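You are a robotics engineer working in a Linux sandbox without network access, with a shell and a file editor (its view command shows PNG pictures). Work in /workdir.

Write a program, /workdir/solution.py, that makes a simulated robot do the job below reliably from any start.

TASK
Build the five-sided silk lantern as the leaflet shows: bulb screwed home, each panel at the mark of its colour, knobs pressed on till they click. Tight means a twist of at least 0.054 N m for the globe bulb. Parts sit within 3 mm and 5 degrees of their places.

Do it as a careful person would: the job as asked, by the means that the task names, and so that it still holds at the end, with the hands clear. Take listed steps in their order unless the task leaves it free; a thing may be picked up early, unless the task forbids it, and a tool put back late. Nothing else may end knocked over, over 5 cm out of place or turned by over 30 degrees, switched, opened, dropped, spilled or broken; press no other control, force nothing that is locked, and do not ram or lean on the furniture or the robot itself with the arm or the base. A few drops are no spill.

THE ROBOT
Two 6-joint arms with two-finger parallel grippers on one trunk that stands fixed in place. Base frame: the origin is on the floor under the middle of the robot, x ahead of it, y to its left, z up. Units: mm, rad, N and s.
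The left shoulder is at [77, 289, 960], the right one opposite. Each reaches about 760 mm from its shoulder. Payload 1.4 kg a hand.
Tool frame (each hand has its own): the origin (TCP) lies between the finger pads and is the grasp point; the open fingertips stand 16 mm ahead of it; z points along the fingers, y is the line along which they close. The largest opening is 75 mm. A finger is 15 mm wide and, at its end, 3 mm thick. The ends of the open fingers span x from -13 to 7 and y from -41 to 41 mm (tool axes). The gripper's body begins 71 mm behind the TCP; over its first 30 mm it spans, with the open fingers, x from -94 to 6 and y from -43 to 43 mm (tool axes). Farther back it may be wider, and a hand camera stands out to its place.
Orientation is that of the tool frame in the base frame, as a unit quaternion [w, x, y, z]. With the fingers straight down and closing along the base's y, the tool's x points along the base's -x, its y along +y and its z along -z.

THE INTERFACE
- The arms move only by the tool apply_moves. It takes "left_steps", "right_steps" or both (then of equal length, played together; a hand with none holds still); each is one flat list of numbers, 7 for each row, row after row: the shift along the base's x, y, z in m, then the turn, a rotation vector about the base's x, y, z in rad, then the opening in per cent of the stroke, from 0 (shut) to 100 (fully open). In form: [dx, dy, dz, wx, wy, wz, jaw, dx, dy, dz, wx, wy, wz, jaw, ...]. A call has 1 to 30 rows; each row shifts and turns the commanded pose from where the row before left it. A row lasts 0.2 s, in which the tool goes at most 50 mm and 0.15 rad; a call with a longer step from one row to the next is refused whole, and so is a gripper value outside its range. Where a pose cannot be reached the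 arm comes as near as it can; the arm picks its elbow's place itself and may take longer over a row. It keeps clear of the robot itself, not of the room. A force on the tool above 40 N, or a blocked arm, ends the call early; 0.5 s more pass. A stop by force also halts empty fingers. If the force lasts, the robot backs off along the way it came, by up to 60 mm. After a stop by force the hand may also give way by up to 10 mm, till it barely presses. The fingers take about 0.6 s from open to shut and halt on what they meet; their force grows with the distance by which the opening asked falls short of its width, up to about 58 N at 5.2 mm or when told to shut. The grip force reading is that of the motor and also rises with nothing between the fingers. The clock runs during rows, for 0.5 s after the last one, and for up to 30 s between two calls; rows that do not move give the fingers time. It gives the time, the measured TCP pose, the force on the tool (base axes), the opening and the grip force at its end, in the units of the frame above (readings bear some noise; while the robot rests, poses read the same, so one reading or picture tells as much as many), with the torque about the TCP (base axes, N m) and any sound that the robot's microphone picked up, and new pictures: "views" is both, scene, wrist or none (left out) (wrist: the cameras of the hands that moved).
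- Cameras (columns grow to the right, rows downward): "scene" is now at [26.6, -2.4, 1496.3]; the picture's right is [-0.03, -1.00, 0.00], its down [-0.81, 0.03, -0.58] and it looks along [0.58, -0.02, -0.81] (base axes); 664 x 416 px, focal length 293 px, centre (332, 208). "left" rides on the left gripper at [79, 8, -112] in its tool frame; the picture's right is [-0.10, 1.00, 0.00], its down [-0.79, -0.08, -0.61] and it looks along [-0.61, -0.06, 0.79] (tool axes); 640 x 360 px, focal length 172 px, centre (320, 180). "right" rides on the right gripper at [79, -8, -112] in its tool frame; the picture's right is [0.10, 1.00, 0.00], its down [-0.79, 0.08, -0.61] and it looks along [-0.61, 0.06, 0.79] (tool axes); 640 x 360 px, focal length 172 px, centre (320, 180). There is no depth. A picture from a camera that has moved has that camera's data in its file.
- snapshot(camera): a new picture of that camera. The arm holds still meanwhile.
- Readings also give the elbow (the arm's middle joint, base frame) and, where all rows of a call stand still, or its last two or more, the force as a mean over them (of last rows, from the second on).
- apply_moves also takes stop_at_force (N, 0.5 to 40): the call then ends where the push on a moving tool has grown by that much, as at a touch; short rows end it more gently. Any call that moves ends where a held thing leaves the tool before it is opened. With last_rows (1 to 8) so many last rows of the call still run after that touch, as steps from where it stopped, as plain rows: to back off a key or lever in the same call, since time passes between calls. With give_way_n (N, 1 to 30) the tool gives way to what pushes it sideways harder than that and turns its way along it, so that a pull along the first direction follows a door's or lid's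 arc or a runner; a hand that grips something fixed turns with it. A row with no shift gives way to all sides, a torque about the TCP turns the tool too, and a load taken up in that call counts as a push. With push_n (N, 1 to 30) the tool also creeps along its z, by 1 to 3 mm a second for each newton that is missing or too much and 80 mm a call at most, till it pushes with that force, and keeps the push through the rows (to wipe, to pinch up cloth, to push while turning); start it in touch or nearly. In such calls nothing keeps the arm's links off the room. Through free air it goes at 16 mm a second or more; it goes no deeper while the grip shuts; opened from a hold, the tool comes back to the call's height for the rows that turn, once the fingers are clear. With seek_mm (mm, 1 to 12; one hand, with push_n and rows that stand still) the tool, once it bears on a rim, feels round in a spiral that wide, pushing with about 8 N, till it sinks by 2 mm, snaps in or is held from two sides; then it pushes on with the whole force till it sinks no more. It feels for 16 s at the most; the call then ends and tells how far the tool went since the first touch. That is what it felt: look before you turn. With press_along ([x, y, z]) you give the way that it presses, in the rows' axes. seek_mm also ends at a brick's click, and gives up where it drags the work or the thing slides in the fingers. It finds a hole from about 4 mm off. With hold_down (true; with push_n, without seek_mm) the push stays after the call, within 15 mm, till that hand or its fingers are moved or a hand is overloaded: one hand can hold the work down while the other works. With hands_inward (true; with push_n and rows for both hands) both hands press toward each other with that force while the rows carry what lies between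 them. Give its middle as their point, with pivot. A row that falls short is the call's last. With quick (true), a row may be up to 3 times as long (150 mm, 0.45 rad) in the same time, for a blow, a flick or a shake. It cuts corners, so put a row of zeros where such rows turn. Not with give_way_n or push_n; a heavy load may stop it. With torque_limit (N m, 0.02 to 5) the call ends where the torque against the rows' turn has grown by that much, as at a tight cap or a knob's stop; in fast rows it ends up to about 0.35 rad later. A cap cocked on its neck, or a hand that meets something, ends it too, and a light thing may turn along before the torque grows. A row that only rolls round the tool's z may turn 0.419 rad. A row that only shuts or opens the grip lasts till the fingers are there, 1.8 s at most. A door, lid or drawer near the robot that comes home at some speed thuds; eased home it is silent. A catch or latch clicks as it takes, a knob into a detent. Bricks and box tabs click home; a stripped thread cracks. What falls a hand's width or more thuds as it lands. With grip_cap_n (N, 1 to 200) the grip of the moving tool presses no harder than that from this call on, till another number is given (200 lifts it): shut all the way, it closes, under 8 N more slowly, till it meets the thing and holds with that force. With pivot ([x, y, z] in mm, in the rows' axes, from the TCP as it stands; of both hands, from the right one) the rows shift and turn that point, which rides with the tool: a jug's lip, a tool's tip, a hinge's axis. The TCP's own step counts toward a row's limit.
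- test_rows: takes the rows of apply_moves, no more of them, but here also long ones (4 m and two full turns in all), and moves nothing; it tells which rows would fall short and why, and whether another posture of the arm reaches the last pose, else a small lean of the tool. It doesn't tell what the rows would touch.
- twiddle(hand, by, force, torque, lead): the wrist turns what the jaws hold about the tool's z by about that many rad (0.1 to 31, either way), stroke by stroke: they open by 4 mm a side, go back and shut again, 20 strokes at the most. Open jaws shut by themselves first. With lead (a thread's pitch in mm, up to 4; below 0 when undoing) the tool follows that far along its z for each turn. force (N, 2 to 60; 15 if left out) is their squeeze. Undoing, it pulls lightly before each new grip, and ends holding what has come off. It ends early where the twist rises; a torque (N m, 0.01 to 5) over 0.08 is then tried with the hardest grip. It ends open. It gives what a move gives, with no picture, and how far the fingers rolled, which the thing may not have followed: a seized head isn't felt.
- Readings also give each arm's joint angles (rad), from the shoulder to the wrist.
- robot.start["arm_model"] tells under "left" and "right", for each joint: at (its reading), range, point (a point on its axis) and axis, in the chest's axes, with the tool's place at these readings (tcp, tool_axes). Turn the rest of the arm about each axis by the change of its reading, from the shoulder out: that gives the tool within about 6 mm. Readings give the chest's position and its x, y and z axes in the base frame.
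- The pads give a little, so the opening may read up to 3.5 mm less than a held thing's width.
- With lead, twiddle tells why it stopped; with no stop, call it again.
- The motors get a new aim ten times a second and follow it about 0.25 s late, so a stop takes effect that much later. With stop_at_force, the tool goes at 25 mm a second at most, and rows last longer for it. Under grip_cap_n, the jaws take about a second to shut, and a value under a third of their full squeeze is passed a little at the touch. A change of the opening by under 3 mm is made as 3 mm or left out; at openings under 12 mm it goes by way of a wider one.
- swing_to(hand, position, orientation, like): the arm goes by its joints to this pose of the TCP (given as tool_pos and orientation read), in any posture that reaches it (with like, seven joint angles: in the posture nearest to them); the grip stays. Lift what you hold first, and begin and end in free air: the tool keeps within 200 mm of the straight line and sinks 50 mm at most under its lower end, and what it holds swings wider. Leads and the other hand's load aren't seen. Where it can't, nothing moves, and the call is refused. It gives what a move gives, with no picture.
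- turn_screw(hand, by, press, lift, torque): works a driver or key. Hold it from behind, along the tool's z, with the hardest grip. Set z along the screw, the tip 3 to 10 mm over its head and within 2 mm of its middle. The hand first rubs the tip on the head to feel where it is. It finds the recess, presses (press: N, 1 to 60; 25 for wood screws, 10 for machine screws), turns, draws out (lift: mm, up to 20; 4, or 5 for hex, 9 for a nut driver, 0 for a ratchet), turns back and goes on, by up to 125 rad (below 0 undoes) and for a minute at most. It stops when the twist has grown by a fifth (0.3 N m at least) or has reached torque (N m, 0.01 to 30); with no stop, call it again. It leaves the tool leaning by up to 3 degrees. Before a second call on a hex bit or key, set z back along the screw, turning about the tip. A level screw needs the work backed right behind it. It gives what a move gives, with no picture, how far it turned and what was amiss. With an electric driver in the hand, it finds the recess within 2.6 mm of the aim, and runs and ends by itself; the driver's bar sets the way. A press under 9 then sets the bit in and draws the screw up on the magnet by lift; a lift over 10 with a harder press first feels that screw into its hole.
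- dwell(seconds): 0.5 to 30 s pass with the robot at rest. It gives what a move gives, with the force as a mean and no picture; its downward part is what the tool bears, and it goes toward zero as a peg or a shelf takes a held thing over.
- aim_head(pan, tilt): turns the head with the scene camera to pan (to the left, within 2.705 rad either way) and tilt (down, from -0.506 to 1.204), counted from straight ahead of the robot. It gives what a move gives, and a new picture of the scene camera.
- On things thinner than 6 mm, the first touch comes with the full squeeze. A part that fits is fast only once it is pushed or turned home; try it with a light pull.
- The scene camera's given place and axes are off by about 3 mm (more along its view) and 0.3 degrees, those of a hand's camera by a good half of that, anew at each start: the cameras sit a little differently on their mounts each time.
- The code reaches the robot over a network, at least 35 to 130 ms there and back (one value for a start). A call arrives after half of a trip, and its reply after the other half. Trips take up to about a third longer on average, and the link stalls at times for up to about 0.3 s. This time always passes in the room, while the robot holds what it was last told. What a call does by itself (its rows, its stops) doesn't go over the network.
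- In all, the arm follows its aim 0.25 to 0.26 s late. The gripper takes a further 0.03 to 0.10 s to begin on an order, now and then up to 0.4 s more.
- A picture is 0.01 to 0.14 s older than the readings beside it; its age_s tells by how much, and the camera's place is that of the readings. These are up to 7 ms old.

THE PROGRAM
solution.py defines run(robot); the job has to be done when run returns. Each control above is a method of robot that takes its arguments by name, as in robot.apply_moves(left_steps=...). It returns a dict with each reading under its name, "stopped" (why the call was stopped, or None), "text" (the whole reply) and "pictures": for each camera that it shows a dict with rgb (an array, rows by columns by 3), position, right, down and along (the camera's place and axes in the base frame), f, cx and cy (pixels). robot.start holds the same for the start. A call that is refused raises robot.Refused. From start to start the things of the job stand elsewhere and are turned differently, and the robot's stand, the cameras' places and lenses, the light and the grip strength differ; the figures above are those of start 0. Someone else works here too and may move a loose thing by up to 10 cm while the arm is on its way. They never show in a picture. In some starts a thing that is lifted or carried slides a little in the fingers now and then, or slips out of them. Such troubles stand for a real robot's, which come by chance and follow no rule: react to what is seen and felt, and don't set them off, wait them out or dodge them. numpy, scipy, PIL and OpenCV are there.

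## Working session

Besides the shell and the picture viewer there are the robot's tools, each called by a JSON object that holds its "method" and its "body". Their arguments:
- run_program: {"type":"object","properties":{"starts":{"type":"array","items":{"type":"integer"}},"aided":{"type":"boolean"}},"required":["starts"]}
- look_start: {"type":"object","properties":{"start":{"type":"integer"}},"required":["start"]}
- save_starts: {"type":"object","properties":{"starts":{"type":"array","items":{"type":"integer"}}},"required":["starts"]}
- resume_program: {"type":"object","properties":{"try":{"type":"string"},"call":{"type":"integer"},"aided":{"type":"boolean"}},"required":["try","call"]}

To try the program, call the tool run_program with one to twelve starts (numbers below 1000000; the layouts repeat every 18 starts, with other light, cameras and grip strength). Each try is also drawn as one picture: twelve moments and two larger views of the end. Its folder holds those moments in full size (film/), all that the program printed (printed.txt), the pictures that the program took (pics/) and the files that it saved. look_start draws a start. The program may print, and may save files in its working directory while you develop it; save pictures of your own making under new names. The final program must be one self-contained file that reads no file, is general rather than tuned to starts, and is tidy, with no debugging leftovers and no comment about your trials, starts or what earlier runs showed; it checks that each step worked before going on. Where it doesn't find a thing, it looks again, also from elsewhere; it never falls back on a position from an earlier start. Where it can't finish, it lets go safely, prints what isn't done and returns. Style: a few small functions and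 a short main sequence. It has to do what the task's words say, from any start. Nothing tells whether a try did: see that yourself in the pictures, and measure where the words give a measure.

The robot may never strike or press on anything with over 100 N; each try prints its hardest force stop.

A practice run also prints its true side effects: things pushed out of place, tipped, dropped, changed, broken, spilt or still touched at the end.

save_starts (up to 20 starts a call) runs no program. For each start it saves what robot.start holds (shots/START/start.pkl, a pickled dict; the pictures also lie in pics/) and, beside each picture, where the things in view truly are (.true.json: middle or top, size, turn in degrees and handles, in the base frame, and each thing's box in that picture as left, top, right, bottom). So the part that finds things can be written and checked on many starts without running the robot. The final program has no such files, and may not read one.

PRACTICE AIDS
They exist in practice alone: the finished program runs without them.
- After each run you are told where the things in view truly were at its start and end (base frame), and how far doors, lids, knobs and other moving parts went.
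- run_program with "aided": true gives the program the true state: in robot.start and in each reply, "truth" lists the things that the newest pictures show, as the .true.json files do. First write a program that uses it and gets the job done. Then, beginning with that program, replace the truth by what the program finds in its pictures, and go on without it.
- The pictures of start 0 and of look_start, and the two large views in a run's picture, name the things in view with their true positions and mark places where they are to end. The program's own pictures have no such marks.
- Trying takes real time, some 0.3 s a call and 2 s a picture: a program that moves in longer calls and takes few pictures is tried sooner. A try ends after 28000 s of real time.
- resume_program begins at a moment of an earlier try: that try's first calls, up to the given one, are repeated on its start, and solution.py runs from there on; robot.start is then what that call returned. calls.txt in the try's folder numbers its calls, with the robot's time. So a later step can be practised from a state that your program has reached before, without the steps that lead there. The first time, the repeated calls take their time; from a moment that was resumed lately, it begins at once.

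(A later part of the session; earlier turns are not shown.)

```bash
cd /workdir; cat src/p6*.py src/p7*.py
```

```text
# ---------------------------------------------------------------- finding the parts

AWAY = upright((5000, 0, TABLE))
CLEAR = {"base": 0.25, "ring": 0.35, "panel rack": 0.05, "post rack": 0.12, "bulb": 0.25, "holder": 0.12, "knob": 0.27}
WARY = 1.5
Find = namedtuple("Find", "clarity pose")


def stock(room):
    """Enter all the things of the job, as yet far away."""
    room.base = room.add("base", BASE, AWAY, FIRM, BASES)
    room.ring = room.add("ring", RING, AWAY, kind=RINGS)
    rack = room.add("panel rack", PANEL_RACK, AWAY)
    room.panels = [room.add("panel", PANELS["silk"], AWAY @ slot, (0.5, 1, 0.3, 3, 0.2, 1), SILKS, rack) for slot in PANEL_SLOTS]
    rack = room.add("post rack", POST_RACK, AWAY)
    room.posts = [room.add("post", POST, AWAY @ bore, (1, 1, 0.3, 2, 2, 1), POSTS, rack) for bore in POST_BORES]
    room.bulb = room.add("bulb", BULB, AWAY @ LYING_BULB, (5, 5, 0.2, 0.1, 0.5, 8), BULBS)
    room.holder = room.add("holder", HOLDER, AWAY)
    room.knobs = [room.add("knob", KNOB, AWAY, kind=KNOBS) for _ in range(5)]


def missing(room):
    return [thing for thing in room.things if thing.on is None and thing.pose[0, 3] > 2000]


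def head_picture(room, pan=0.0, tilt=1.0):
    for arm in room.arms:
        room.park(arm)
    return Picture(room.robot.aim_head(pan=pan, tilt=tilt)["pictures"]["scene"])


def best_fit(picture, shape, poses, others=(), blanks=()):
    """The best pose near any of these, and how clearly the shape shows there; places that drew a blank count for less."""
    found = [Find(0.0, AWAY)]
    for pose in poses:
        fit = locate(picture, others, shape, pose, spread((5, 5, 0.1, 0.05, 0.05, 4)), 0.7, 2)
        outline = shape.outline(fit.pose, picture.eye, others)
        clarity = fit.share * scores(picture, outline, fit.pose[:3, 3], np.zeros((1, 6)), (1.5, 2.5))[0]
        found.append(Find(clarity * 0.7 ** sum(near(fit.pose, blank, 12, 360) for blank in blanks), fit.pose))
    return max(found, key=lambda find: find.clarity)


def find_table(room, picture):
    """Find the leaflet, and from it the table's corner and the furniture."""
    cells = [upright((x, y, TABLE), rad(yaw)) for x in range(350, 900, 100) for y in range(50, 750, 100)
             for yaw in range(-18, 19, 6)]
    leaflet = best_fit(picture, LEAFLET, scan(picture, LEAFLET, cells, 10)[:4]).pose
    room.table = locate(picture, TRUNK.solids(np.eye(4), 5), TABLE_TOP, leaflet @ shift(-342, 25), spread((12, 15, 0.1, 0.05, 0.05, 2))).pose
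    room.furniture += [Thing("leaflet", LEAFLET_STAND, leaflet), Thing("furniture", furniture_shape(), room.table)]


def table_gaps(room, points, but=()):
    """How far points on the table are from its edges and from other things."""
    x, y, _ = np.moveaxis(place(inv(room.table), points), -1, 0)
    gaps = [thing.shape.distance(thing.pose, points + 8 * UP) for thing in room.things + room.furniture if thing not in but]
    return np.min([*gaps, x + 22, 18 - y], 0)


def spot(room, thing, picture):
    """Search the free and open part of the work place for a thing."""
    def allowed(cell, shifts):
        middles = place(cell, np.mean(thing.shape.corners, 0)) + shifts
        return (table_gaps(room, middles * [1, 1, 0] + TABLE * UP, family) > 12) & ~hidden(middles, picture.eye, known)

    rest = shift(*-thing.pose[:2, 3]) @ thing.pose
    yaws = range(0, 360, 12) if rest[2, 2] < 0.9 else [0] if thing.shape in (KNOB, HOLDER) else range(-35, 36, 7)
    family = room.family(thing)
    known = room.solids(*family, *[other for other in room.things if other.root in missing(room)], grow=5)
    shape, others = room.whole(thing), room.solids(*family) + TRUNK.solids(np.eye(4))
    cells = [upright(place(room.table, (x, y, -TABLE)), rad(yaw)) @ rest
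             for x in range(30, 400, 100) for y in range(-30, -1000, -100) for yaw in yaws]
    step = 4 if np.ptp(thing.shape.corners) < 100 else 8
    return best_fit(picture, shape, scan(picture, shape, cells, step, others, allowed)[:5], others, room.blanks)


def believe(room, thing, find, caution=1.0):
    """Take a find for the thing's place if it is clear enough."""
    clear = find.clarity > caution * CLEAR[thing.name]
    if clear and not near(find.pose, thing.pose, 10, 4):
        room.move(thing, find.pose)
    return clear


def colour_votes(room, arm, thing, patch):
    """How much the open part of a patch of points on a thing looks like each of the five colours."""
    picture, points = arm.look(), place(thing.pose, patch)
    pixels = picture.pixels(points[~hidden(points, picture.eye, room.solids(thing, grow=1.5))])
    return np.array([picture.likeness(LAYER[colour], pixels).sum() for colour in COLOURS]) / max(len(pixels), 10)


def matched(votes):
    """A different colour for each of five patches."""
    merits = {order: np.sqrt(votes)[range(5), order].sum() for order in itertools.permutations(range(5))}
    second, best = sorted(merits, key=merits.get)[-2:]
    if merits[best] < merits[second] + 0.25:
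        raise Setback("the colours are not clear")
    return [COLOURS[k] for k in best]


def survey(room):
    """Find the furniture and the loose things; the base and the racks have to be known before the hands go near."""
    picture = head_picture(room)
    if not room.things:
        find_table(room, picture)
        stock(room)
    for thing in missing(room):
        if not believe(room, thing, spot(room, thing, picture)) and thing.name in ("base", "panel rack", "post rack"):
            search(room, thing)


# ---------------------------------------------------------------- choosing an arm and a grasp

STAND_OFF, HOVER, DETOUR = 55.0, 28.0, 2.5
Move = namedtuple("Move", "cost arm grasp start end")


def in_lantern(pose):
    return pose[2, 3] > TABLE + DECK - 3


def lift_from(pose, kind):
    """How far a part has to rise to come clear of where it stands."""
    return kind.entry + 8 if in_lantern(pose) else kind.lift


def holding_costs(room, arm, part, poses, grasps):
    """How awkward it is to take or leave a part, for each of its poses and each grasp."""
    kind, tools, lift = part.kind, poses[:, None] @ grasps, lift_from(poses[0], part.kind)
    costs = np.zeros(tools.shape[:2])
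    yielding = [panel for panel in room.panels if kind is SILKS and not panel.seated]
    for poses, opening, most in ((raised(tools, lift), kind.width, np.inf), (tools, kind.opening, np.inf),
                                 (tools, kind.width, np.inf), (tools @ shift(z=-STAND_OFF), kind.opening, np.inf),
                                 (raised(tools, lift + 20), kind.width, 3.0)):
        fair = np.isfinite(costs)
        costs[fair] += np.minimum(room.cost(arm, poses[fair], opening, but=[part, *yielding]), most) / 4
    return costs


def best_move(room, part, start, ends):
    """The least awkward way to take a part from its pose to one of the ends in one grasp, or in the one it is held in."""
    moves, kind, holders = [], part.kind, [arm for arm in room.arms if arm.held is part]
    ends = (np.reshape(ends, (-1, 1, 4, 4)) @ kind.turns).reshape(-1, 4, 4)
    for arm in holders or room.arms:
        grasps = inv(arm.hold)[None] if holders else kind.grasps
        picks = np.zeros((1, 1)) if holders else holding_costs(room, arm, part, start @ kind.turns, grasps)
        puts = holding_costs(room, arm, part, ends, grasps)
        costs = picks.min(0) + puts.min(0)
        k = costs.argmin()
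        moves.append(Move(costs[k], arm, grasps[k], start @ kind.turns[picks[:, k].argmin()], ends[puts[:, k].argmin()]))
    return min(moves, key=lambda move: move.cost)


def vacant(room, host, seats):
    taken = [thing.pose[:3, 3] for thing in room.things if thing.seated]
    return [at for at in seats if np.linalg.norm(taken - (host.pose @ at)[:3, 3], axis=1).min() > 6]


def stops(room, part):
    """Poses in which a part can be left to be taken anew: a panel between other posts, a post turned where it stands,
    anything else on open table between the arms."""
    if part.kind is SILKS:
        return [room.base.pose @ at for at in vacant(room, room.base, [side(k) for k in range(5)])]
    if part.kind is POSTS:
        return [part.pose @ turn(2, rad(angle)) for angle in (-90, -60, 60, 90) if part.on]
    points, chosen = box_corners(range(230, 580, 20), range(-160, 500, 20), [TABLE]), []
    gaps = table_gaps(room, points, [part]) - np.ptp(part.shape.corners) / 2
    costs = np.hypot(points[:, 0], np.abs(points[:, 1]) + 300) - 4 * np.minimum(gaps, 45)
    for k in costs.argsort():
        if gaps[k] > 10 and all(np.linalg.norm(points[k] - other) > 90 for other in chosen):
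            chosen.append(points[k])
    rest = part.unfound[0]
    rest = shift(*-place(rest, np.mean(part.shape.corners, 0))[:2]) @ rest
    return [upright((*point[:2], 0), rad(yaw)) @ rest
            for point in chosen[:4] for yaw in range(0, 360, 60 if part.kind is BULBS else 360)]


def next_move(room, part, seats):
    """The move to a seat if one grasp will do, else the move to a stop on the way."""
    direct = best_move(room, part, part.pose, seats)
    ways = [(direct.cost, direct)]
    for stop in stops(room, part) if direct.cost > DETOUR + 1 else []:
        first = best_move(room, part, part.pose, stop)
        ways.append((DETOUR + first.cost + best_move(room, part, stop, seats).cost, first))
    cost, move = min(ways, key=lambda way: way[0])
    if cost == np.inf:
        raise Setback("no grasp takes the %s to its place" % part.name, None if move.arm.held else part)
    return move, move is direct


def imagine(room, gone, added):
    """The room without some things and with some others, to plan in."""
    then = copy.copy(room)
    then.things = [thing for thing in room.things if thing not in gone] + added
    return then


def crowded(room, pose):
    """The knobs that the finished lantern, in this pose, would keep the hands from."""
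    then = imagine(room, room.things, [Thing("lantern", LANTERN, pose)])
    return [knob for knob in room.knobs if near(knob.pose, pose, 260, 360) and all(
        holding_costs(then, arm, knob, knob.pose @ KNOBS.turns, KNOBS.grasps).min() > 0.7 for arm in room.arms)]


def mark(room, panel):
    return side(room.marks.index(panel.name.split()[0]))


def panel_costs(room, pose):
    """How awkward it would be to set each panel, with the base in this pose and the posts in it."""
    then = imagine(room, room.posts, [Thing("post", POST, pose @ corner(k)) for k in range(5)])
    return [best_move(then, panel, panel.pose, pose @ mark(room, panel)).cost for panel in room.panels]


def slides(room, facing):
    """Costs and ends of the free slides that leave the base at this angle to the right shoulder, best first.

    The right arm should reach all the base's sides, and the left all its corners."""
    here, shares = room.base.pose[:3, 3], np.linspace(0.2, 1, 9)
    edge = np.vstack([np.linspace(*polygon(5, 106)[[k - 1, k]], 9) for k in range(5)])
    points = box_corners(range(280, 560, 8), range(-220, 120, 8), [TABLE])
    points = np.r_[[here], points[table_gaps(room, points, [room.base]) > 65]]
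    right, left = (np.linalg.norm(points[:, :2] - shoulder(side)[:2], axis=1) for side in (-1, 1))
    costs = np.maximum(right - 345, 0) + 0.7 * np.maximum(left - 510, 0) + 0.1 * np.linalg.norm(points - here, axis=1)
    for point, cost in zip(points[costs.argsort()], np.sort(costs)):
        swing = wrapped(heading(shoulder(-1) - point) + facing - heading(room.base.pose[:3, 0]))
        if abs(swing) < rad(105):
            poses = np.array([nudged(room.base.pose, share * np.r_[point - here, 0, 0, swing]) for share in shares])
            gaps = table_gaps(room, place(poses, edge), [room.base]).min(1)
            if np.all(gaps > 12 * shares):
                yield cost / 50 + abs(swing), poses[-1]


def work_place(room):
    """Where the base is best slid to. An arm cannot lean towards a side that lies square to it, so none may."""
    def awkwardness(option):
        cost, pose = option
        panels = [panel_costs(room, pose @ turn(2, rad(off))) for off in (-3, 0, 3)]
        return cost + np.minimum(panels, 5).sum() / 2 + len(crowded(room, pose))

    options = [(6.0, room.base.pose)]
    for k, angle in itertools.product(range(5), (-27, -20, 20, 27)):
        options += itertools.islice(slides(room, k * FIFTH + rad(angle)), 1)
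    return min(options, key=awkwardness)[1]
```

```bash
cd /workdir; cat src/p8*.py
```

```text
# ---------------------------------------------------------------- handling the parts

PECKS, SPOTS = 10, box_corners(np.arange(-5, 5.1, 0.5), np.arange(-5, 5.1, 0.5), [0])


def in_hand(room, part):
    return any(arm.held is part for arm in room.arms)


def sight(room, arm, thing, play=None):
    if not room.see(arm, thing, play):
        raise Setback("the %s is not where it was" % thing.name, thing)


def view(room, arm, point, distance, yaws=range(0, 360, 15)):
    """Take a hand to where its camera looks down on a point."""
    tools = hand_poses(point, yaws, range(0, 41, 10)) @ shift(z=-distance)
    room.go(arm, tools[room.cost(arm, tools, arm.opening, 20.0).argmin()])


def search(room, thing):
    """Look for a thing with the head and, until it shows beyond doubt, with the hands from several places."""
    finds = [spot(room, thing, head_picture(room))]
    for x, y in ((230, 180), (230, 0), (380, 250), (230, -180), (380, -100), (330, -380)):
        if believe(room, thing, finds[-1], WARY):
            return
        arm = room.left if y >= 0 else room.right
        with contextlib.suppress(Setback):
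            view(room, arm, (x, y, TABLE), 170)
        finds.append(spot(room, thing, arm.look()))
    if not believe(room, thing, max(finds, key=lambda find: find.clarity)):
        room.blanks.clear()
        raise Setback("the %s is nowhere to be seen" % thing.name)


def peer(room, point, offset):
    """Bring either hand's camera steeply over a point, which is to lie at this offset in the tool frame."""
    tools = hand_poses(point, range(0, 360, 15), range(0, 41, 10))[:, None] @ turn(2, np.radians(range(-100, 101, 25)))
    tools = tools.reshape(-1, 4, 4) @ inv(shift(*offset))
    costs = np.array([room.cost(arm, tools, 30, 12.0) - 5 * unit(place(tools, arm.mount[:3, 3]) - point)[:, 2]
                      for arm in room.arms]) + np.where(tools[:, 2, 3] < TABLE + 42, np.inf, 0)
    which, k = np.unravel_index(costs.argmin(), costs.shape)
    room.go(room.arms[which], tools[k], 30)
    return room.arms[which]


def size_up(room, bulb):
    """From afar or from its end a lying bulb is little more than its globe: look straight down to see how it points."""
    arm = peer(room, place(bulb.pose, GLOBE_HEIGHT * UP), (40, 0, 70))
    believe(room, bulb, spot(room, bulb, arm.look()))
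    sight(room, arm, bulb, bulb.play)


def look_on(room, arm):
    """A hand sees a tall part only end on: bring the other one to a new place, from where it sees the part's side."""
    other, frame = arm.other, upright(arm.held.pose[:3, 3], heading(arm.pose[:3, 1]) - math.pi / 2)
    angles, downs, distances = box_corners(np.radians([*range(-45, 46, 15), *range(135, 226, 15)]), (0.2, 0.6), (190, 240)).T
    eyes = place(frame, np.c_[np.sin(angles), np.cos(angles), downs] * (distances / np.hypot(1, downs))[:, None])
    tools = hand_poses((0, 0, 0), range(0, 360, 15), range(0, 51, 10))
    tools = np.array([shift(*eye) for eye in eyes])[:, None] @ tools @ shift(*-other.mount[:3, 3])
    points = place(inv(tools), place(frame, box_corners((-45, 0, 45), [0], (-110, -40, 30, 110))))
    ahead = place(inv(other.mount), points)
    blocked = hidden(points.reshape(-1, 3), other.mount[:3, 3], gripper_shape(other.opening).solids(np.eye(4), 3))
    seen = np.all(np.abs(ahead[..., :2]) < ahead[..., 2:] * [1.6, 0.95], -1) & ~blocked.reshape(points.shape[:-1])
    stale = np.linalg.norm(eyes - place(other.pose, other.mount[:3, 3]), axis=1) < 80
    costs = 8 * (1 - seen.mean(-1)) + (2 * np.sin(angles) ** 2 + distances / 100 + 2 * stale)[:, None]
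    fair = seen.mean(-1) > 0.7
    costs = costs[fair] + room.cost(other, tools[fair], other.opening, 30.0, also=[bulk(arm)])
    for k in costs.argsort()[:min(3, np.isfinite(costs).sum())]:
        if room.route(other, other.posture(tools[fair][k]), 16.0) is not None:
            return room.travel(other, tools[fair][k])


def approach(room, arm, part, grasp, distance, must_see):
    if part.on:
        sight(room, arm, part.on)
    if must_see:
        sight(room, arm, part)
    else:
        room.see(arm, part)
    goal = part.pose @ grasp @ shift(z=-distance)
    arm.glide(goal, 12 if distance else 6)
    arm.settle(goal, 1.5 if distance else 1.0)


def feel_table(arm):
    """Touch the table with the fingertips, which tells the hand's height better than the sight of a small thing."""
    for _ in range(3):
        before = arm.pose[2, 3]
        arm.dip(7)
        if arm.pose[2, 3] > before - 5:
            arm.correct(np.eye(9)[8] * (TABLE - place(arm.pose, FINGERTIP)[:, 2].min()))
            return arm.dip(-5)


def close_in(room, arm, part, grasp):
    """Bring the open hand to a grasp, given in the part's frame, looking at the part on the way."""
    room.go(arm, part.pose @ grasp @ shift(z=-STAND_OFF), part.kind.opening)
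    arm.way_out = arm.pose
    for distance in (38.0, 0.0):
        approach(room, arm, part, grasp, distance, must_see=part.kind is not SILKS)
    if part.kind is KNOBS and not part.on:
        feel_table(arm)
        approach(room, arm, part, grasp, 0.0, must_see=False)


def take(room, part, move):
    """Grip a part as the move has it, unless the hand holds it already."""
    arm, kind = move.arm, part.kind
    arm.planned_hold = inv(move.grasp)
    if arm.held:
        return
    part.pose = move.start
    close_in(room, arm, part, move.grasp)
    arm.grip(0, grip_cap_n=kind.squeeze)
    error = twist_to(np.eye(4), inv(part.pose @ move.grasp) @ arm.pose)
    part.origin, arm.clicked = part.whereabouts, False
    arm.held, arm.hold = part, inv(move.grasp @ nudged(np.eye(4), error * [1, 0, 1, 0, 1, 0]))
    if not arm.grips:
        arm.held = None
        raise Setback("the fingers missed the %s" % part.name)
    arm.way_out = raised(arm.pose, lift_from(part.pose, kind))


def let_go(arm, kind):
    arm.held, arm.way_out = None, arm.pose @ shift(z=-STAND_OFF)
    arm.grip(kind.opening)
    arm.withdraw()


def take_aim(room, arm, host=None, most_turn=8):
    """See afresh how the part sits in the fingers, with the other hand too if it looks on; tell whether the host shows."""
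    kind, arm.hold_doubt = arm.held.kind, spread(ANY_SLIP, arm.pose, arm.held.pose)
    if not arm.grips:
        raise Setback("the %s has slipped out" % arm.held.name)
    seen = host is None or room.see(arm, host)
    if kind.slip and not room.see_held(arm, arm, kind.slip):
        room.see_held(arm, arm, 2.5 * np.array(kind.slip))
    if host and arm.other.name not in room.parked and room.see(arm.other, host):
        room.see_held(arm, arm.other, kind.side_slip)
    if not near(arm.hold, arm.planned_hold, np.inf, most_turn):
        raise Setback("the %s has turned in the fingers" % arm.held.name)
    return seen


def height(arm, seat):
    return arm.held.pose[2, 3] - seat[2, 3]


def feel_tip(arm, seat):
    """The held part's tip rests on its seat's rim: correct the part's pose in the way that the picture left open."""
    part = arm.held.pose
    rates = np.r_[UP, np.cross(part[:3, 2] * arm.held.kind.tip, UP)]
    leaning = arm.hold_doubt @ rates
    gap = np.clip(arm.held.kind.entry - height(arm, seat), -3, 3)
    arm.held.pose = nudged(part, 0.8 * gap * leaning / (rates @ leaning))
    arm.hold = inv(arm.pose) @ arm.held.pose


def peck(arm, seat, belief):
    """Set the held part's tip down where its way in most likely is; if it doesn't go in there, that grows less likely."""
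    kind, spot = arm.held.kind, SPOTS[belief.argmax()]
    arm.settle(seat @ shift(*spot + kind.entry * UP) @ inv(arm.hold), 0.6, place(arm.hold, kind.tip * UP), 7, True)
    arm.dip(height(arm, seat) - kind.entry + 2)
    landing = place(inv(seat) @ arm.held.pose, kind.tip * UP)
    arm.dip(6)
    if height(arm, seat) < kind.entry - 4.5:
        return True
    feel_tip(arm, seat)
    trail = np.linspace(landing, place(inv(seat) @ arm.held.pose, kind.tip * UP), 8)
    belief *= 1 - 0.85 * np.exp(-((SPOTS - trail[:, None])[..., :2] ** 2).sum(2).min(0) / 1.5)
    arm.dip(height(arm, seat) - kind.entry - 3)
    return False


def sink(arm, seat):
    """Lower the held part all the way into its seat, stirring where it catches."""
    catches = 0
    while catches < 3:
        before = height(arm, seat)
        arm.glide(raised(seat, max(before - 30, -2)) @ inv(arm.hold), 6)
        if np.linalg.norm(twist_to(seat, arm.held.pose)[:2]) > 7:
            break
        if height(arm, seat) < 2 or before - 2 < height(arm, seat) < max(5, arm.held.kind.entry / 10):
            return True
        if height(arm, seat) > before - 2:
            arm.stir(raised(seat, before) @ inv(arm.hold), np.zeros(3), 3, rad(2), 4)
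            catches += 1
    return arm.clicked


def enter(room, arm, host, at, hover):
    """Peck at the seat until the held part goes in; after every few pecks in vain, rise and take a better aim."""
    kind, across = arm.held.kind, (inv(host.pose @ at) @ arm.pose)[:3, 1]
    belief = np.exp(-((SPOTS ** 2).sum(1) + (SPOTS @ across) ** 2) / 7)
    for attempt in range(PECKS):
        arm.way_out = raised(host.pose @ at, kind.entry + 6) @ inv(arm.hold)
        arm.glide(arm.way_out, 6)
        blocked = arm.force[2] > 3.0
        if not blocked:
            take_aim(room, arm, host)
            if peck(arm, host.pose @ at, belief):
                arm.held.origin = host.pose @ at, SEATED, host
                if sink(arm, host.pose @ at):
                    return
        if blocked or attempt % 3 == 1:
            arm.withdraw()
            arm.glide(hover(), 8)
            if kind.side_slip:
                look_on(room, arm)
                belief = belief ** 0.3
            take_aim(room, arm, host)
            arm.settle(hover(), 1.5)
    raise Setback("the %s does not go in" % arm.held.name)


def put(room, arm, host, at, entry):
    """Carry the held part to a pose in the host's frame, or in the room's if there is no host, and set it in."""
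    def tool(up, aside=0.0):
        return raised((host.pose if host else np.eye(4)) @ at, entry + up) @ shift(y=aside) @ inv(arm.hold)

    arm.withdraw()
    arm.held.on = None
    take_aim(room, arm)
    hovers = [(HOVER, 0), *itertools.product((HOVER, 19, 10), (-22, 22))]
    best = np.argmin(room.cost(arm, np.array([tool(*hover) for hover in hovers]), arm.opening) + [0, 1, 1, 2, 2, 3, 3])
    room.go(arm, tool(*hovers[best]))
    if host and arm.held.kind is BULBS:
        look_on(room, arm)
    if not take_aim(room, arm, host):
        raise Setback("the %s is not where it was" % host.name, host)
    arm.settle(tool(*hovers[best]), 1.5)
    if host:
        enter(room, arm, host, at, lambda: tool(*hovers[best]))
    else:
        sink(arm, at)


def swivel(arm, end):
    """Turn the held part where it stands."""
    arm.glide(raised(end, 1.5) @ inv(arm.hold), 20)
    arm.settle(raised(end, 1.5) @ inv(arm.hold), 1.0)


def leave(room, part, move):
    """Take a part to a stop on its way, and let go of it there."""
    take(room, part, move)
    if part.kind is POSTS:
        swivel(move.arm, move.end)
    elif in_lantern(move.end):
        at = inv(room.base.pose) @ move.end
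        put(room, move.arm, room.base, at, part.kind.entry)
        nestle(move.arm)
        part.whereabouts = room.base.pose @ at, SEATED, room.base
    else:
        put(room, move.arm, None, move.end, 0.0)
        part.play = part.unfound[1]
    let_go(move.arm, part.kind)


def bring(room, part, host, seats):
    """Take a part to the handiest of these seats on the host, leaving it on the way if need be; the hand keeps hold of it."""
    if part.root in missing(room):
        search(room, part.root)
    for _ in range(3):
        if part.kind is BULBS and not (part.on or in_hand(room, part)):
            size_up(room, part)
        move, direct = next_move(room, part, host.pose @ seats)
        if direct:
            at = inv(host.pose) @ move.end
            take(room, part, move)
            put(room, move.arm, host, at, part.kind.entry)
            return move.arm, at
        leave(room, part, move)
    raise Setback("the %s cannot be taken to its place" % part.name)


def nestle(arm):
    arm.bear(3.0)
    arm.bear(0.0)


def press(arm):
    """Press the held knob down harder and harder, until it clicks or the arm can do no more."""
    with contextlib.suppress(Setback):
        for push in range(8, 27, 3):
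            if not arm.clicked:
                arm.bear(push)
    arm.anchor()
    arm.bear(0.0)


def build_in(room, part, host, seats, finish=nestle):
    """Set a part into one of the seats, let go of it, and see that it stays there."""
    arm, at = bring(room, part, host, np.array(seats))
    finish(arm)
    let_go(arm, part.kind)
    part.whereabouts = host.pose @ at, SEATED, host
    if not arm.clicked:
        sight(room, arm, room.base)
        seen = room.see(arm, part) or part.kind is SILKS
        if part.kind is KNOBS or not (seen and near(host.pose @ at, part.pose, 3, 5)):
            part.play = ASKEW
            raise Setback("the %s is not home" % part.name)
    part.pose, part.seated = host.pose @ at, True
```

```bash
cd /workdir; cat src/p9*.py; cat dev/x0.py; cat dev/e20.py; cat dev/e21.py
```

```text
# ---------------------------------------------------------------- the steps of the leaflet

# The wrist's reading (N m) of a tight bulb: twice what is asked, as friction shows in it too.
TIGHT = 0.11


def get_bearings(room):
    """Let each hand look at the base, which shows how far off its readings are, and read the colours of the marks."""
    votes, patch = 0, box_corners(range(-12, 13, 4), (-14, -12, -10), [0])
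    for arm in room.arms:
        view(room, arm, place(room.base.pose, DECK * UP), 130)
        arm.calibrate()
        sight(room, arm, room.base)
        votes += np.array([colour_votes(room, arm, room.base, place(side(k), patch)) for k in range(5)])
    room.marks = matched(votes)


def read_colours(room):
    """Look into the rack at a slant, to tell the panels apart."""
    rack, arm = room.panels[0].on, room.right
    yaw = round(math.degrees(heading(rack.pose[:3, 0])))
    view(room, arm, place(rack.pose, (0, 0, 110)), 70, yaw + np.array([-50, -40, -30, 30, 40, 50]))
    sight(room, arm, rack)
    patch = box_corners(range(-30, 31, 6), [0], range(30, 105, 6))
    votes = [colour_votes(room, arm, panel, patch) for panel in room.panels]
    for panel, colour in zip(room.panels, matched(votes)):
        panel.name, panel.shape = colour + " panel", PANELS[colour]


def arrived(base, goal):
    return np.abs(twist_to(base.pose, goal) / [6, 6, 99, 1, 1, rad(2.5)]).max() < 1


def drag_base(room, goal):
    """Slide the base by its socket; the hand has to lead it, as it lags behind."""
    base, lead = room.base, goal
    _, arm, grasp, _, _ = best_move(room, base, base.pose, goal)
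    close_in(room, arm, base, grasp)
    arm.grip(0, grip_cap_n=BASES.squeeze)
    for _ in range(4):
        hold, arm.way_out = inv(arm.pose) @ base.pose, lead @ grasp @ shift(z=-STAND_OFF)
        arm.glide(lead @ grasp, 8, push=-5.0)
        base.pose = set_down(arm.pose @ hold)
        room.see(arm, base, DRAGGED)
        if arrived(base, goal):
            break
        lead = nudged(lead, twist_to(base.pose, goal).clip(*np.outer((-1, 1), [13, 13, 0, 0, 0, 0.35])))
    arm.bear(0.0)
    let_go(arm, BASES)
    sight(room, arm, base, DRAGGED)
    base.pose = set_down(base.pose)
    sight(room, arm, base, LOOSE)


def make_room(room, pose):
    """Move aside the knobs that could hardly be picked up once the lantern stands in this pose."""
    then = imagine(room, [], [Thing("lantern", LANTERN, pose)])
    for knob in [knob for knob in room.knobs if in_hand(room, knob)] + crowded(room, pose):
        ways = [(best_move(room, knob, knob.pose, stop), best_move(then, knob, stop, stop)) for stop in stops(then, knob)]
        move, later = min(ways, key=lambda way: way[0].cost + way[1].cost)
        if move.cost + later.cost < np.inf:
            leave(room, knob, move)


def place_base(room):
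    """Bring the base to where both arms can work on it."""
    goal = work_place(room)
    make_room(room, goal)
    for _ in range(3):
        if not arrived(room.base, goal):
            drag_base(room, goal)
    make_room(room, room.base.pose)


def set_bulb(room):
    def steady(arm):
        nestle(arm)
        take_aim(room, arm, room.base, most_turn=25)
        pose = inv(room.base.pose) @ room.bulb.pose
        if math.hypot(*place(pose, GLOBE_HEIGHT * UP)[:2]) > 6 or pose[2, 2] < math.cos(rad(15)):
            raise Setback("the bulb would topple")

    build_in(room, room.bulb, room.base, [shift(z=BULB_CAUGHT)], steady)


def on_globe(room, arm, lean, angles):
    """Tool poses that hold the globe of the bulb in its socket, turned by these angles from straight ahead of the arm."""
    globe = place(room.base.pose, (BULB_CAUGHT - 2 + GLOBE_HEIGHT) * UP)
    return hand_poses(globe, math.degrees(heading(globe - shoulder(arm.side))) + np.array(angles), [lean])


def screwing_plan(room):
    """The arm, the least lean and the widest sweep with which the bulb can be turned."""
    for lean, sweep, arm in itertools.product((0, 10, 20, 30), (80, 48), (room.right, room.left)):
        tools = on_globe(room, arm, lean, (0, 0, -sweep, sweep))
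        tools[0] = tools[0] @ shift(z=-STAND_OFF)
        if leeway(arm.posture(tools)).min() > 0.08:
            return arm, lean, sweep
    raise Setback("the bulb is out of reach")


def screw_bulb(room):
    """Turn the bulb stroke by stroke, with a grip so light that it slips before the thread could strip."""
    (arm, lean, sweep), twists = screwing_plan(room), []
    room.go(arm, on_globe(room, arm, lean, [0])[0] @ shift(z=-STAND_OFF), BULBS.opening)
    sight(room, arm, room.base)
    sight(room, arm, room.bulb)
    arm.way_out = arm.pose
    arm.glide(on_globe(room, arm, lean, [0])[0], 8)
    while len(twists) < 90:
        back = on_globe(room, arm, lean, range(-sweep if twists else 0, sweep + 1, 16))
        arm.follow(arm.posture(back))
        arm.settle(back[-1], 1.0)
        arm.grip(0, grip_cap_n=8 if len(twists) < 60 else 12)
        for angle in range(sweep, -sweep, -16):
            arm.follow(arm.posture(on_globe(room, arm, lean, (angle - 5, angle - 11, angle - 16))), rest=2)
            twists.append(arm.twist)
            if sum(twists[-3:]) > 3 * TIGHT:
                let_go(arm, BULBS)
                room.bulb.pose = room.base.pose @ shift(z=BULB_HOME)
                return sight(room, arm, room.bulb)
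        arm.grip(BULBS.opening)
    raise Setback("the bulb does not get tight")


def set_post(room):
    """Set the next post of the rack into the farthest empty hole."""
    holes = vacant(room, room.base, [corner(k) for k in range(5)])
    farthest = max(holes, key=lambda at: np.linalg.norm((room.base.pose @ at)[:3, 3] - shoulder(-1)))
    build_in(room, next(post for post in room.posts if not post.seated), room.base, [farthest])


def set_panel(room):
    """Set the panel that is under way, else the most awkward one, while there are still free sides to leave it in."""
    def urgency(panel):
        cost = best_move(room, panel, panel.pose, room.base.pose @ mark(room, panel)).cost
        return in_hand(room, panel) or panel.on is room.base, max(cost, DETOUR)

    panel = max((panel for panel in room.panels if not panel.seated), key=urgency)
    build_in(room, panel, room.base, [mark(room, panel)])


def set_ring(room):
    """Set the ring over the pins; from then on they stand where it holds them."""
    build_in(room, room.ring, room.base, [shift(z=DECK + POST_HEIGHT)])
    for post in room.posts:
        post.on = room.ring


def set_knob(room):
    """Press a knob on the pin that suits it best: first those with room round them, and those that only one arm reaches."""
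    def urgency(knob):
        return (in_hand(room, knob), knob not in missing(room),
                min(table_gaps(room, knob.pose[None, :3, 3], [knob])[0], 22), np.linalg.norm(knob.pose[:3, 3] - shoulder(-1)))

    loose = [knob for knob in room.knobs if not knob.seated]
    if loose:
        pins = vacant(room, room.ring, [shift(*point) for point in polygon(5, HOLE_RADIUS, RING_HEIGHT)])
        build_in(room, max(loose, key=urgency), room.ring, pins, press)


# ---------------------------------------------------------------- setbacks, and the main sequence

TRIES = 12


def back_off(room):
    """Take the hands out of what they were at. What has slipped out has most likely fallen back; what has clicked stays."""
    for arm in room.arms:
        arm.anchor()
        part = arm.held
        if part and (arm.clicked or not arm.grips):
            part.whereabouts, part.seated = part.origin, arm.clicked
            let_go(arm, part.kind)
        elif arm.way_out is not None:
            arm.grip(arm.jaw if part else max(arm.jaw, arm.opening + 12))
            arm.withdraw()


def find_again(room, thing):
    """A part that was not at its place may lie anywhere on the table; else what it stands on may have been moved."""
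    if thing.kind and not (thing.racked or thing.seated or thing is room.base):
        room.blanks += [thing.pose] * (thing.kind is KNOBS)
        thing.whereabouts = thing.unfound
    before, root = room.base.pose, thing.root
    believe(room, root, spot(room, root, head_picture(room)), WARY if root in missing(room) else 1.0)
    if room.base.pose is not before:
        arm = room.left if room.right.held else room.right
        view(room, arm, place(room.base.pose, 100 * UP), 150)
        sight(room, arm, room.base, LOOSE)


def persist(room, step):
    """Do a step; after a setback, back off, find anew what was astray and try again."""
    astray = None
    for attempt in range(TRIES):
        room.whim = 0.15 * attempt
        try:
            if attempt:
                back_off(room)
            if astray:
                find_again(room, astray)
            return step(room)
        except (Setback, ValueError) as trouble:
            if attempt == TRIES - 1:
                raise Setback(str(trouble))
            print("Trying again, as", trouble)
            astray = getattr(trouble, "astray", None)


def stand_down(room):
    """Set down what the hands still hold, and take them clear."""
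    back_off(room)
    for arm in room.arms:
        if arm.held:
            part, arm.planned_hold = arm.held, arm.hold
            put(room, arm, None, part.origin[0], part.kind.lift)
            let_go(arm, part.kind)
        room.park(arm)


JOB = {"finding the parts": [survey, get_bearings, read_colours],
       "placing the base": [place_base],
       "screwing in the bulb": [set_bulb, screw_bulb],
       "setting the posts": [set_post] * 5,
       "setting the panels": [set_panel] * 5,
       "setting the ring": [set_ring],
       "pressing on the knobs": [set_knob] * 5}


def run(robot):
    room, to_do = Room(robot), list(JOB)
    try:
        for task, steps in JOB.items():
            for step in steps:
                persist(room, step)
            to_do.remove(task)
        print("The lantern is built.")
    except Setback as setback:
        print("Giving up, as %s. Not done: %s." % (setback, ", ".join(to_do)))
    with contextlib.suppress(Setback):
        persist(room, stand_down)
# ---- experiment helpers
import sys,pickle,io,base64,zlib,time,traceback
np.set_printoptions(precision=1,suppress=True,linewidth=200)
LOG=[]; CUR={}
DEG=np.array([1,1,1,57.3,57.3,57.3])
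def fmt(v): return '['+' '.join('%.1f'%x for x in v)+']'
TXT=[]
def say(*a,loud=False):
    TXT.append(' '.join(map(str,(CUR['robot'].n,*a))))
    if loud: print(TXT[-1][:200] if 'Traceback' not in TXT[-1] else TXT[-1])
class Rec:
    """robot wrapper that logs"""
    def __init__(s,robot): s._r=robot; s.start=robot.start; s.Refused=robot.Refused; s.n=0; s.truth=robot.start.get('truth'); LOG.append(dict(robot.start,call='start',n=0)); CUR['robot']=s
    def __getattr__(s,k):
        f=getattr(s._r,k)
        def g(**kw):
            r=f(**kw); s.n+=1
            if r.get('truth'): s.truth=r['truth']
            e=dict(r,call=k,n=s.n,kw={a:b for a,b in kw.items() if 'steps' not in a})
            e['pictures']={c:dict(p,rgb=cv2.imencode('.png',np.asarray(p['rgb'],np.uint8))[1]) for c,p in r['pictures'].items()}
            LOG.append(e)
            extra=[l for l in r['text'].split('\n') if l and not l.startswith(('time','left_','right_','chest','head','left joints','right joints','stops so far'))]
            if r.get('stopped') or (extra and k not in('snapshot','aim_head')): say('  [%s]'%k,r.get('stopped') or '',*extra,loud=True)
            return r
        return g
def things(T,name): return [t for t in T or [] if name in t['name']]
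def truth_base(t): return upright(t['centre'],rad(t['yaw']+90))@shift(-10.13,0,-30)
def save(): pickle.dump(LOG,open('log.pkl','wb')); open('say.txt','w').write('\n'.join(TXT)+'\n')
def guard(f):
    def run(robot):
        try: f(Rec(robot))
        except Setback as e: say('SETBACK',e,[f.name for f in traceback.extract_tb(e.__traceback__) if f.name not in('g','run')],loud=True)
        except Exception: say(traceback.format_exc()[-1000:],loud=True)
        finally: save()
    return run
_locate=locate; _fi=Fit.__init__
def _fi2(s,*a,**k): _fi(s,*a,**k); CUR.setdefault('fits',[]).append(s); del CUR['fits'][:-8]
Fit.__init__=_fi2
def locate(pic,oth,shape,expected,cov,*a,**k):
    f=_locate(pic,oth,shape,expected,cov,*a,**k); CUR['fit']=(f,[(pic,oth)],shape,expected); CUR['cov']=cov; return f
_pi=Picture.__init__
def _pi2(s,data):
    _pi(s,data); s.entry=next((r for r in reversed(LOG) if r['pictures']),None)
Picture.__init__=_pi2
def _logfit(tag,own=None):
    f,views,shape,E=CUR['fit']; names={id(v):k for k,v in _named().items()}
    for pic,oth in views:
        e=pic.entry
        e.setdefault('fits',[]).append((tag,pic.pixels(shape.outline(f.pose,pic.eye,oth)[0]),pic.pixels(shape.outline(E,pic.eye,oth)[0]))); e['cam']=pic.pose.copy()
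        e.setdefault('refit',[]).append(dict(tag=tag,members=[(names.get(id(m)),at) for m,at in getattr(shape,'members',[(shape,np.eye(4))])],E=E,cov=CUR['cov'],others=[o.astype(np.float32) for o in oth],cam=pic.pose.copy(),pose=f.pose,share=f.share,count=f.count,mates=[p.entry['n'] for p,_ in views]))
    d=twist_to(E,f.pose) if own is None else twist_to(inv(own)@E,inv(own)@f.pose)
    say('   ',tag,'%d/%.2f'%(f.count,f.share),fmt(d*DEG),'' if f.good else 'BAD')
_see,_held=Room.see,Room.see_held
def see(s,arm,thing,*a,**k):
    r=_see(s,arm,thing,*a,**k); _logfit(arm.name[0]+' see '+thing.name); return r
def see_held(s,arm,looker,*a,**k):
    CUR['fits']=[]; r=_held(s,arm,looker,*a,**k)
    if r: CUR['fit']=(min(CUR['fits'],key=lambda f:np.abs(f.pose-arm.pose@arm.hold).sum()),*CUR['fit'][1:])
    _logfit(looker.name[0]+' held '+arm.held.name,arm.pose); return r
Room.see,Room.see_held=see,see_held
def wrap(name,before=None,after=None,owner=None):
    f=getattr(owner,name) if owner else globals()[name]
    def g(*a,**k):
        if before: before(*a,**k)
        r=f(*a,**k)
        if after: after(r,*a,**k)
        return r
    setattr(owner,name,g) if owner else globals().__setitem__(name,g)
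lean=lambda P: round(math.degrees(math.acos(np.clip(-P[2,2],-1,1))))
wrap('take',lambda room,part,m: say('HOLDING' if m.arm.held else 'TAKE',part.name,m.arm.name,'cost %.1f'%m.cost,'lean',lean(m.start@m.grasp),lean(m.end@m.grasp),fmt(m.start[:3,3])),lambda r,room,part,m: say('  gripped',m.arm.opening,fmt(twist_to(inv(m.grasp),m.arm.hold)*DEG),'F',fmt(m.arm.force)))
def relp(arm,seat,tag):
    t=twist_to(np.eye(4),inv(seat)@arm.pose@arm.hold)*DEG; say('  ',tag,fmt(t),'F',fmt(seat[:3,:3].T@arm.force),'o',arm.opening); return t[2]
wrap('enter',lambda room,arm,host,at,*a: CUR.__setitem__('seat',lambda: host.pose@at))
def _rel(tag): return lambda r,arm,*a,**k: relp(arm,CUR['seat'](),tag) if arm.held and CUR.get('seat') is not None else None
wrap('glide',None,_rel('glide'),Arm); wrap('stir',None,_rel('STIR'),Arm); wrap('bear',None,_rel('bear'),Arm); wrap('dip',None,_rel('dip'),Arm); wrap('settle',None,_rel('settle'),Arm)
wrap('let_go',lambda *a,**k: CUR.__setitem__('seat',None))
_follow=Arm.follow
def follow(s,postures,push=0.0,**k):
    q0,a0=s.q,s.aim
    try: _follow(s,postures,push,**k)
    finally: LOG[-1]['follow']=dict(arm=s.name,q0=q0,aim0=a0,goal=np.array(postures),aim=s.aim,q=s.q,push=push,force=s.force,held=s.held and s.held.name)
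Arm.follow=follow
def _named():
    out={k:v for k,v in globals().items() if isinstance(v,(Shape,Kind))}
    for k,v in list(globals().items()):
        if isinstance(v,dict) and k.isupper() and k!='CUR': out.update({(k,c):s for c,s in v.items() if isinstance(s,Shape)})
    return out
def checkpoint(room,tag):
    names={id(v):k for k,v in _named().items()}; names[id(room.robot)]='robot'
    if LOG[-1]['call']=='snapshot': room.left.read(room.robot.dwell(seconds=0.5))
    class P(pickle.Pickler):
        def persistent_id(s,o):
            if isinstance(o,type) and o.__name__ in globals() and globals()[o.__name__] is o and o.__module__==Room.__module__: return ('class',o.__name__)
            if isinstance(o,dict) and 'pictures' in o: return 'reply'
            if isinstance(o,Picture): return 'none'
            return names.get(id(o))
    buf=io.BytesIO(); P(buf).dump(room); LOG[-1].setdefault('ck',{})[tag]=(room.robot.n,base64.b85encode(zlib.compress(buf.getvalue()))); say('CHECKPOINT',tag)
def restore(robot):
    named=_named(); named.update(robot=robot,reply=robot.start,none=None)
    class U(pickle.Unpickler):
        def persistent_load(s,k): return globals()[k[1]] if k[0]=='class' else named[k]
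    robot.n=STATE[0]; LOG[0]['n']=robot.n
    return U(io.BytesIO(zlib.decompress(base64.b85decode(STATE[1])))).load()
def report(room,key):
    T=room.robot.truth; b=things(T,'base')
    if not b: return
    B=truth_base(b[0])
    say('   truth',*['%s %s y%d t%s;'%(t['name'].split()[0 if 'panel' in t['name'] else -1],fmt(place(inv(B),np.array(t['centre']))),wrapped(t['yaw']-b[0]['yaw']-90,360),t.get('tilt')) for t in things(T,key) if np.linalg.norm(np.array(t['centre'][:2])-B[:2,3])<110])

_print=print
def print(*a):
    e=sys.exc_info()[1]
    if a[0]=='Trying again, as': say('SETBACK',e,[f.name for f in traceback.extract_tb(e.__traceback__) if f.name not in('g','run','persist')])
    if a[0].startswith('Giving up'): say('SETBACK FINAL',e,[f.name for f in traceback.extract_tb(e.__traceback__) if f.name not in('g','run','persist')])
    _print(*[str(x)[:150] if a[0]=='Trying again, as' else x for x in a])
_travel=Room.travel
def travel(s,arm,pose,jaw=None):
    try: _travel(s,arm,pose,jaw)
    except Setback as e:
        if 'no way' in str(e): g=arm.posture(pose); say('NOWAY',fmt(arm.q*57.3),fmt(g*57.3),'leeway %.2f'%leeway(g),fmt(s.clearance(arm,np.array([arm.q,g]),arm.opening,place(arm.hold,arm.held.shape.filling()) if arm.held else ())))
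        raise
Room.travel=travel
wrap('look_on',None,lambda r,room,arm: say('  witness at',fmt(place(inv(arm.held.pose)@arm.other.pose,arm.other.mount[:3,3])),'lean',lean(arm.other.pose)))
wrap('calibrate',None,lambda r,arm: say('  calibrate',arm.name,CUR['fit'][0].count,'%.2f'%CUR['fit'][0].share,fmt(twist_to(np.eye(4),inv(arm.pose)@CUR['fit'][0].pose)*DEG)),Arm)
wrap('feel_table',lambda arm: CUR.__setitem__('z',arm.offsets[8]),lambda r,arm: say('  table felt dz %.1f'%(arm.offsets[8]-CUR['z']),'F',fmt(arm.force)))
wrap('spot',None,lambda r,room,thing,pic: say('  spot',thing.name,fmt(r.pose[:3,3]),'%.2f'%r.clarity))
def _after(r,room,f):
    if f.__name__.startswith(('set','screw','place')): report(room,f.__name__.split('_')[1])
    checkpoint(room,'s%d'%CUR.setdefault('k',0)); CUR['k']+=1
    if f is place_base: say('  slid off by',fmt(twist_to(CUR['goal'],room.base.pose)*DEG),fmt(panel_costs(room,room.base.pose)))
    if f in (get_bearings,read_colours): say(room.marks,[p.name for p in room.panels])
    if f is stand_down: say('ALL DONE' if all(k.seated for k in room.knobs) else 'STOOD DOWN')
wrap('screwing_plan',None,lambda r,room: say('  screw',r[0].name,*r[1:]))
wrap('work_place',None,lambda r,room: (CUR.__setitem__('goal',r),say('  work place',fmt(r[:3,3]),fmt(twist_to(room.base.pose,r)*DEG),fmt(panel_costs(room,r)))))
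wrap('size_up',lambda room,b: CUR.__setitem__('b',b.pose),lambda r,room,b: say('  size_up',fmt(twist_to(CUR['b'],b.pose)*DEG)))
wrap('take_aim',None,lambda r,room,arm,*a,**k: relp(arm,CUR['seat'](),'aimed') if CUR.get('seat') else None)
wrap('persist',None,_after)
run=guard(run)
def shots(room,thing,point,offset,n):
    for j in range(n):
        room.whim=0.8*(j>0)
        try:
            arm=peer(room,place(thing.pose,point),offset); P=thing.pose; pic=arm.look()
            LOG[-1]['close']=dict(name=thing.name,pose=P,cam=pic.pose.copy(),others=room.solids(thing),arm=arm.name,tool=arm.pose)
            say('close',thing.name,arm.name,lean(arm.pose))
        except Setback as e: say('SETBACK',e,loud=True)
    room.whim=0
def run(robot):
    room=Room(robot); survey(room); get_bearings(room); rnd=np.random.default_rng(int(robot.start['left_wrist_force'][0]*10+100))
    for k,knob in enumerate(room.knobs[:4]):
        try:
            shots(room,knob,KNOB_HEIGHT*UP,(70,0,-25),2)
            moves=[best_move(room,knob,knob.pose,upright(stop[:3,3],yaw)@LYING_KNOB) for stop in stops(room,knob) for yaw in rnd.uniform(0,6.3,3)]
            say(fmt([m.cost for m in moves]),loud=True)
            leave(room,knob,min(moves,key=lambda m:m.cost))
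            shots(room,knob,KNOB_HEIGHT*UP,(70,0,-25),3)
            say([(t['centre'],t.get('tilt')) for t in things(robot.truth,'knob')],loud=True)
        except Setback as e: say('SETBACK',e,loud=True); back_off(room)
    for post,a in zip(room.posts,(12,-25)):
        try:
            shots(room,post,POST_HEIGHT*UP,(70,0,-15),2)
            leave(room,post,best_move(room,post,post.pose,post.pose@turn(2,rad(a))))
            shots(room,post,POST_HEIGHT*UP,(70,0,-15),2)
        except Setback as e: say('SETBACK',e,loud=True); back_off(room)
    stand_down(room)
run=guard(run)
```

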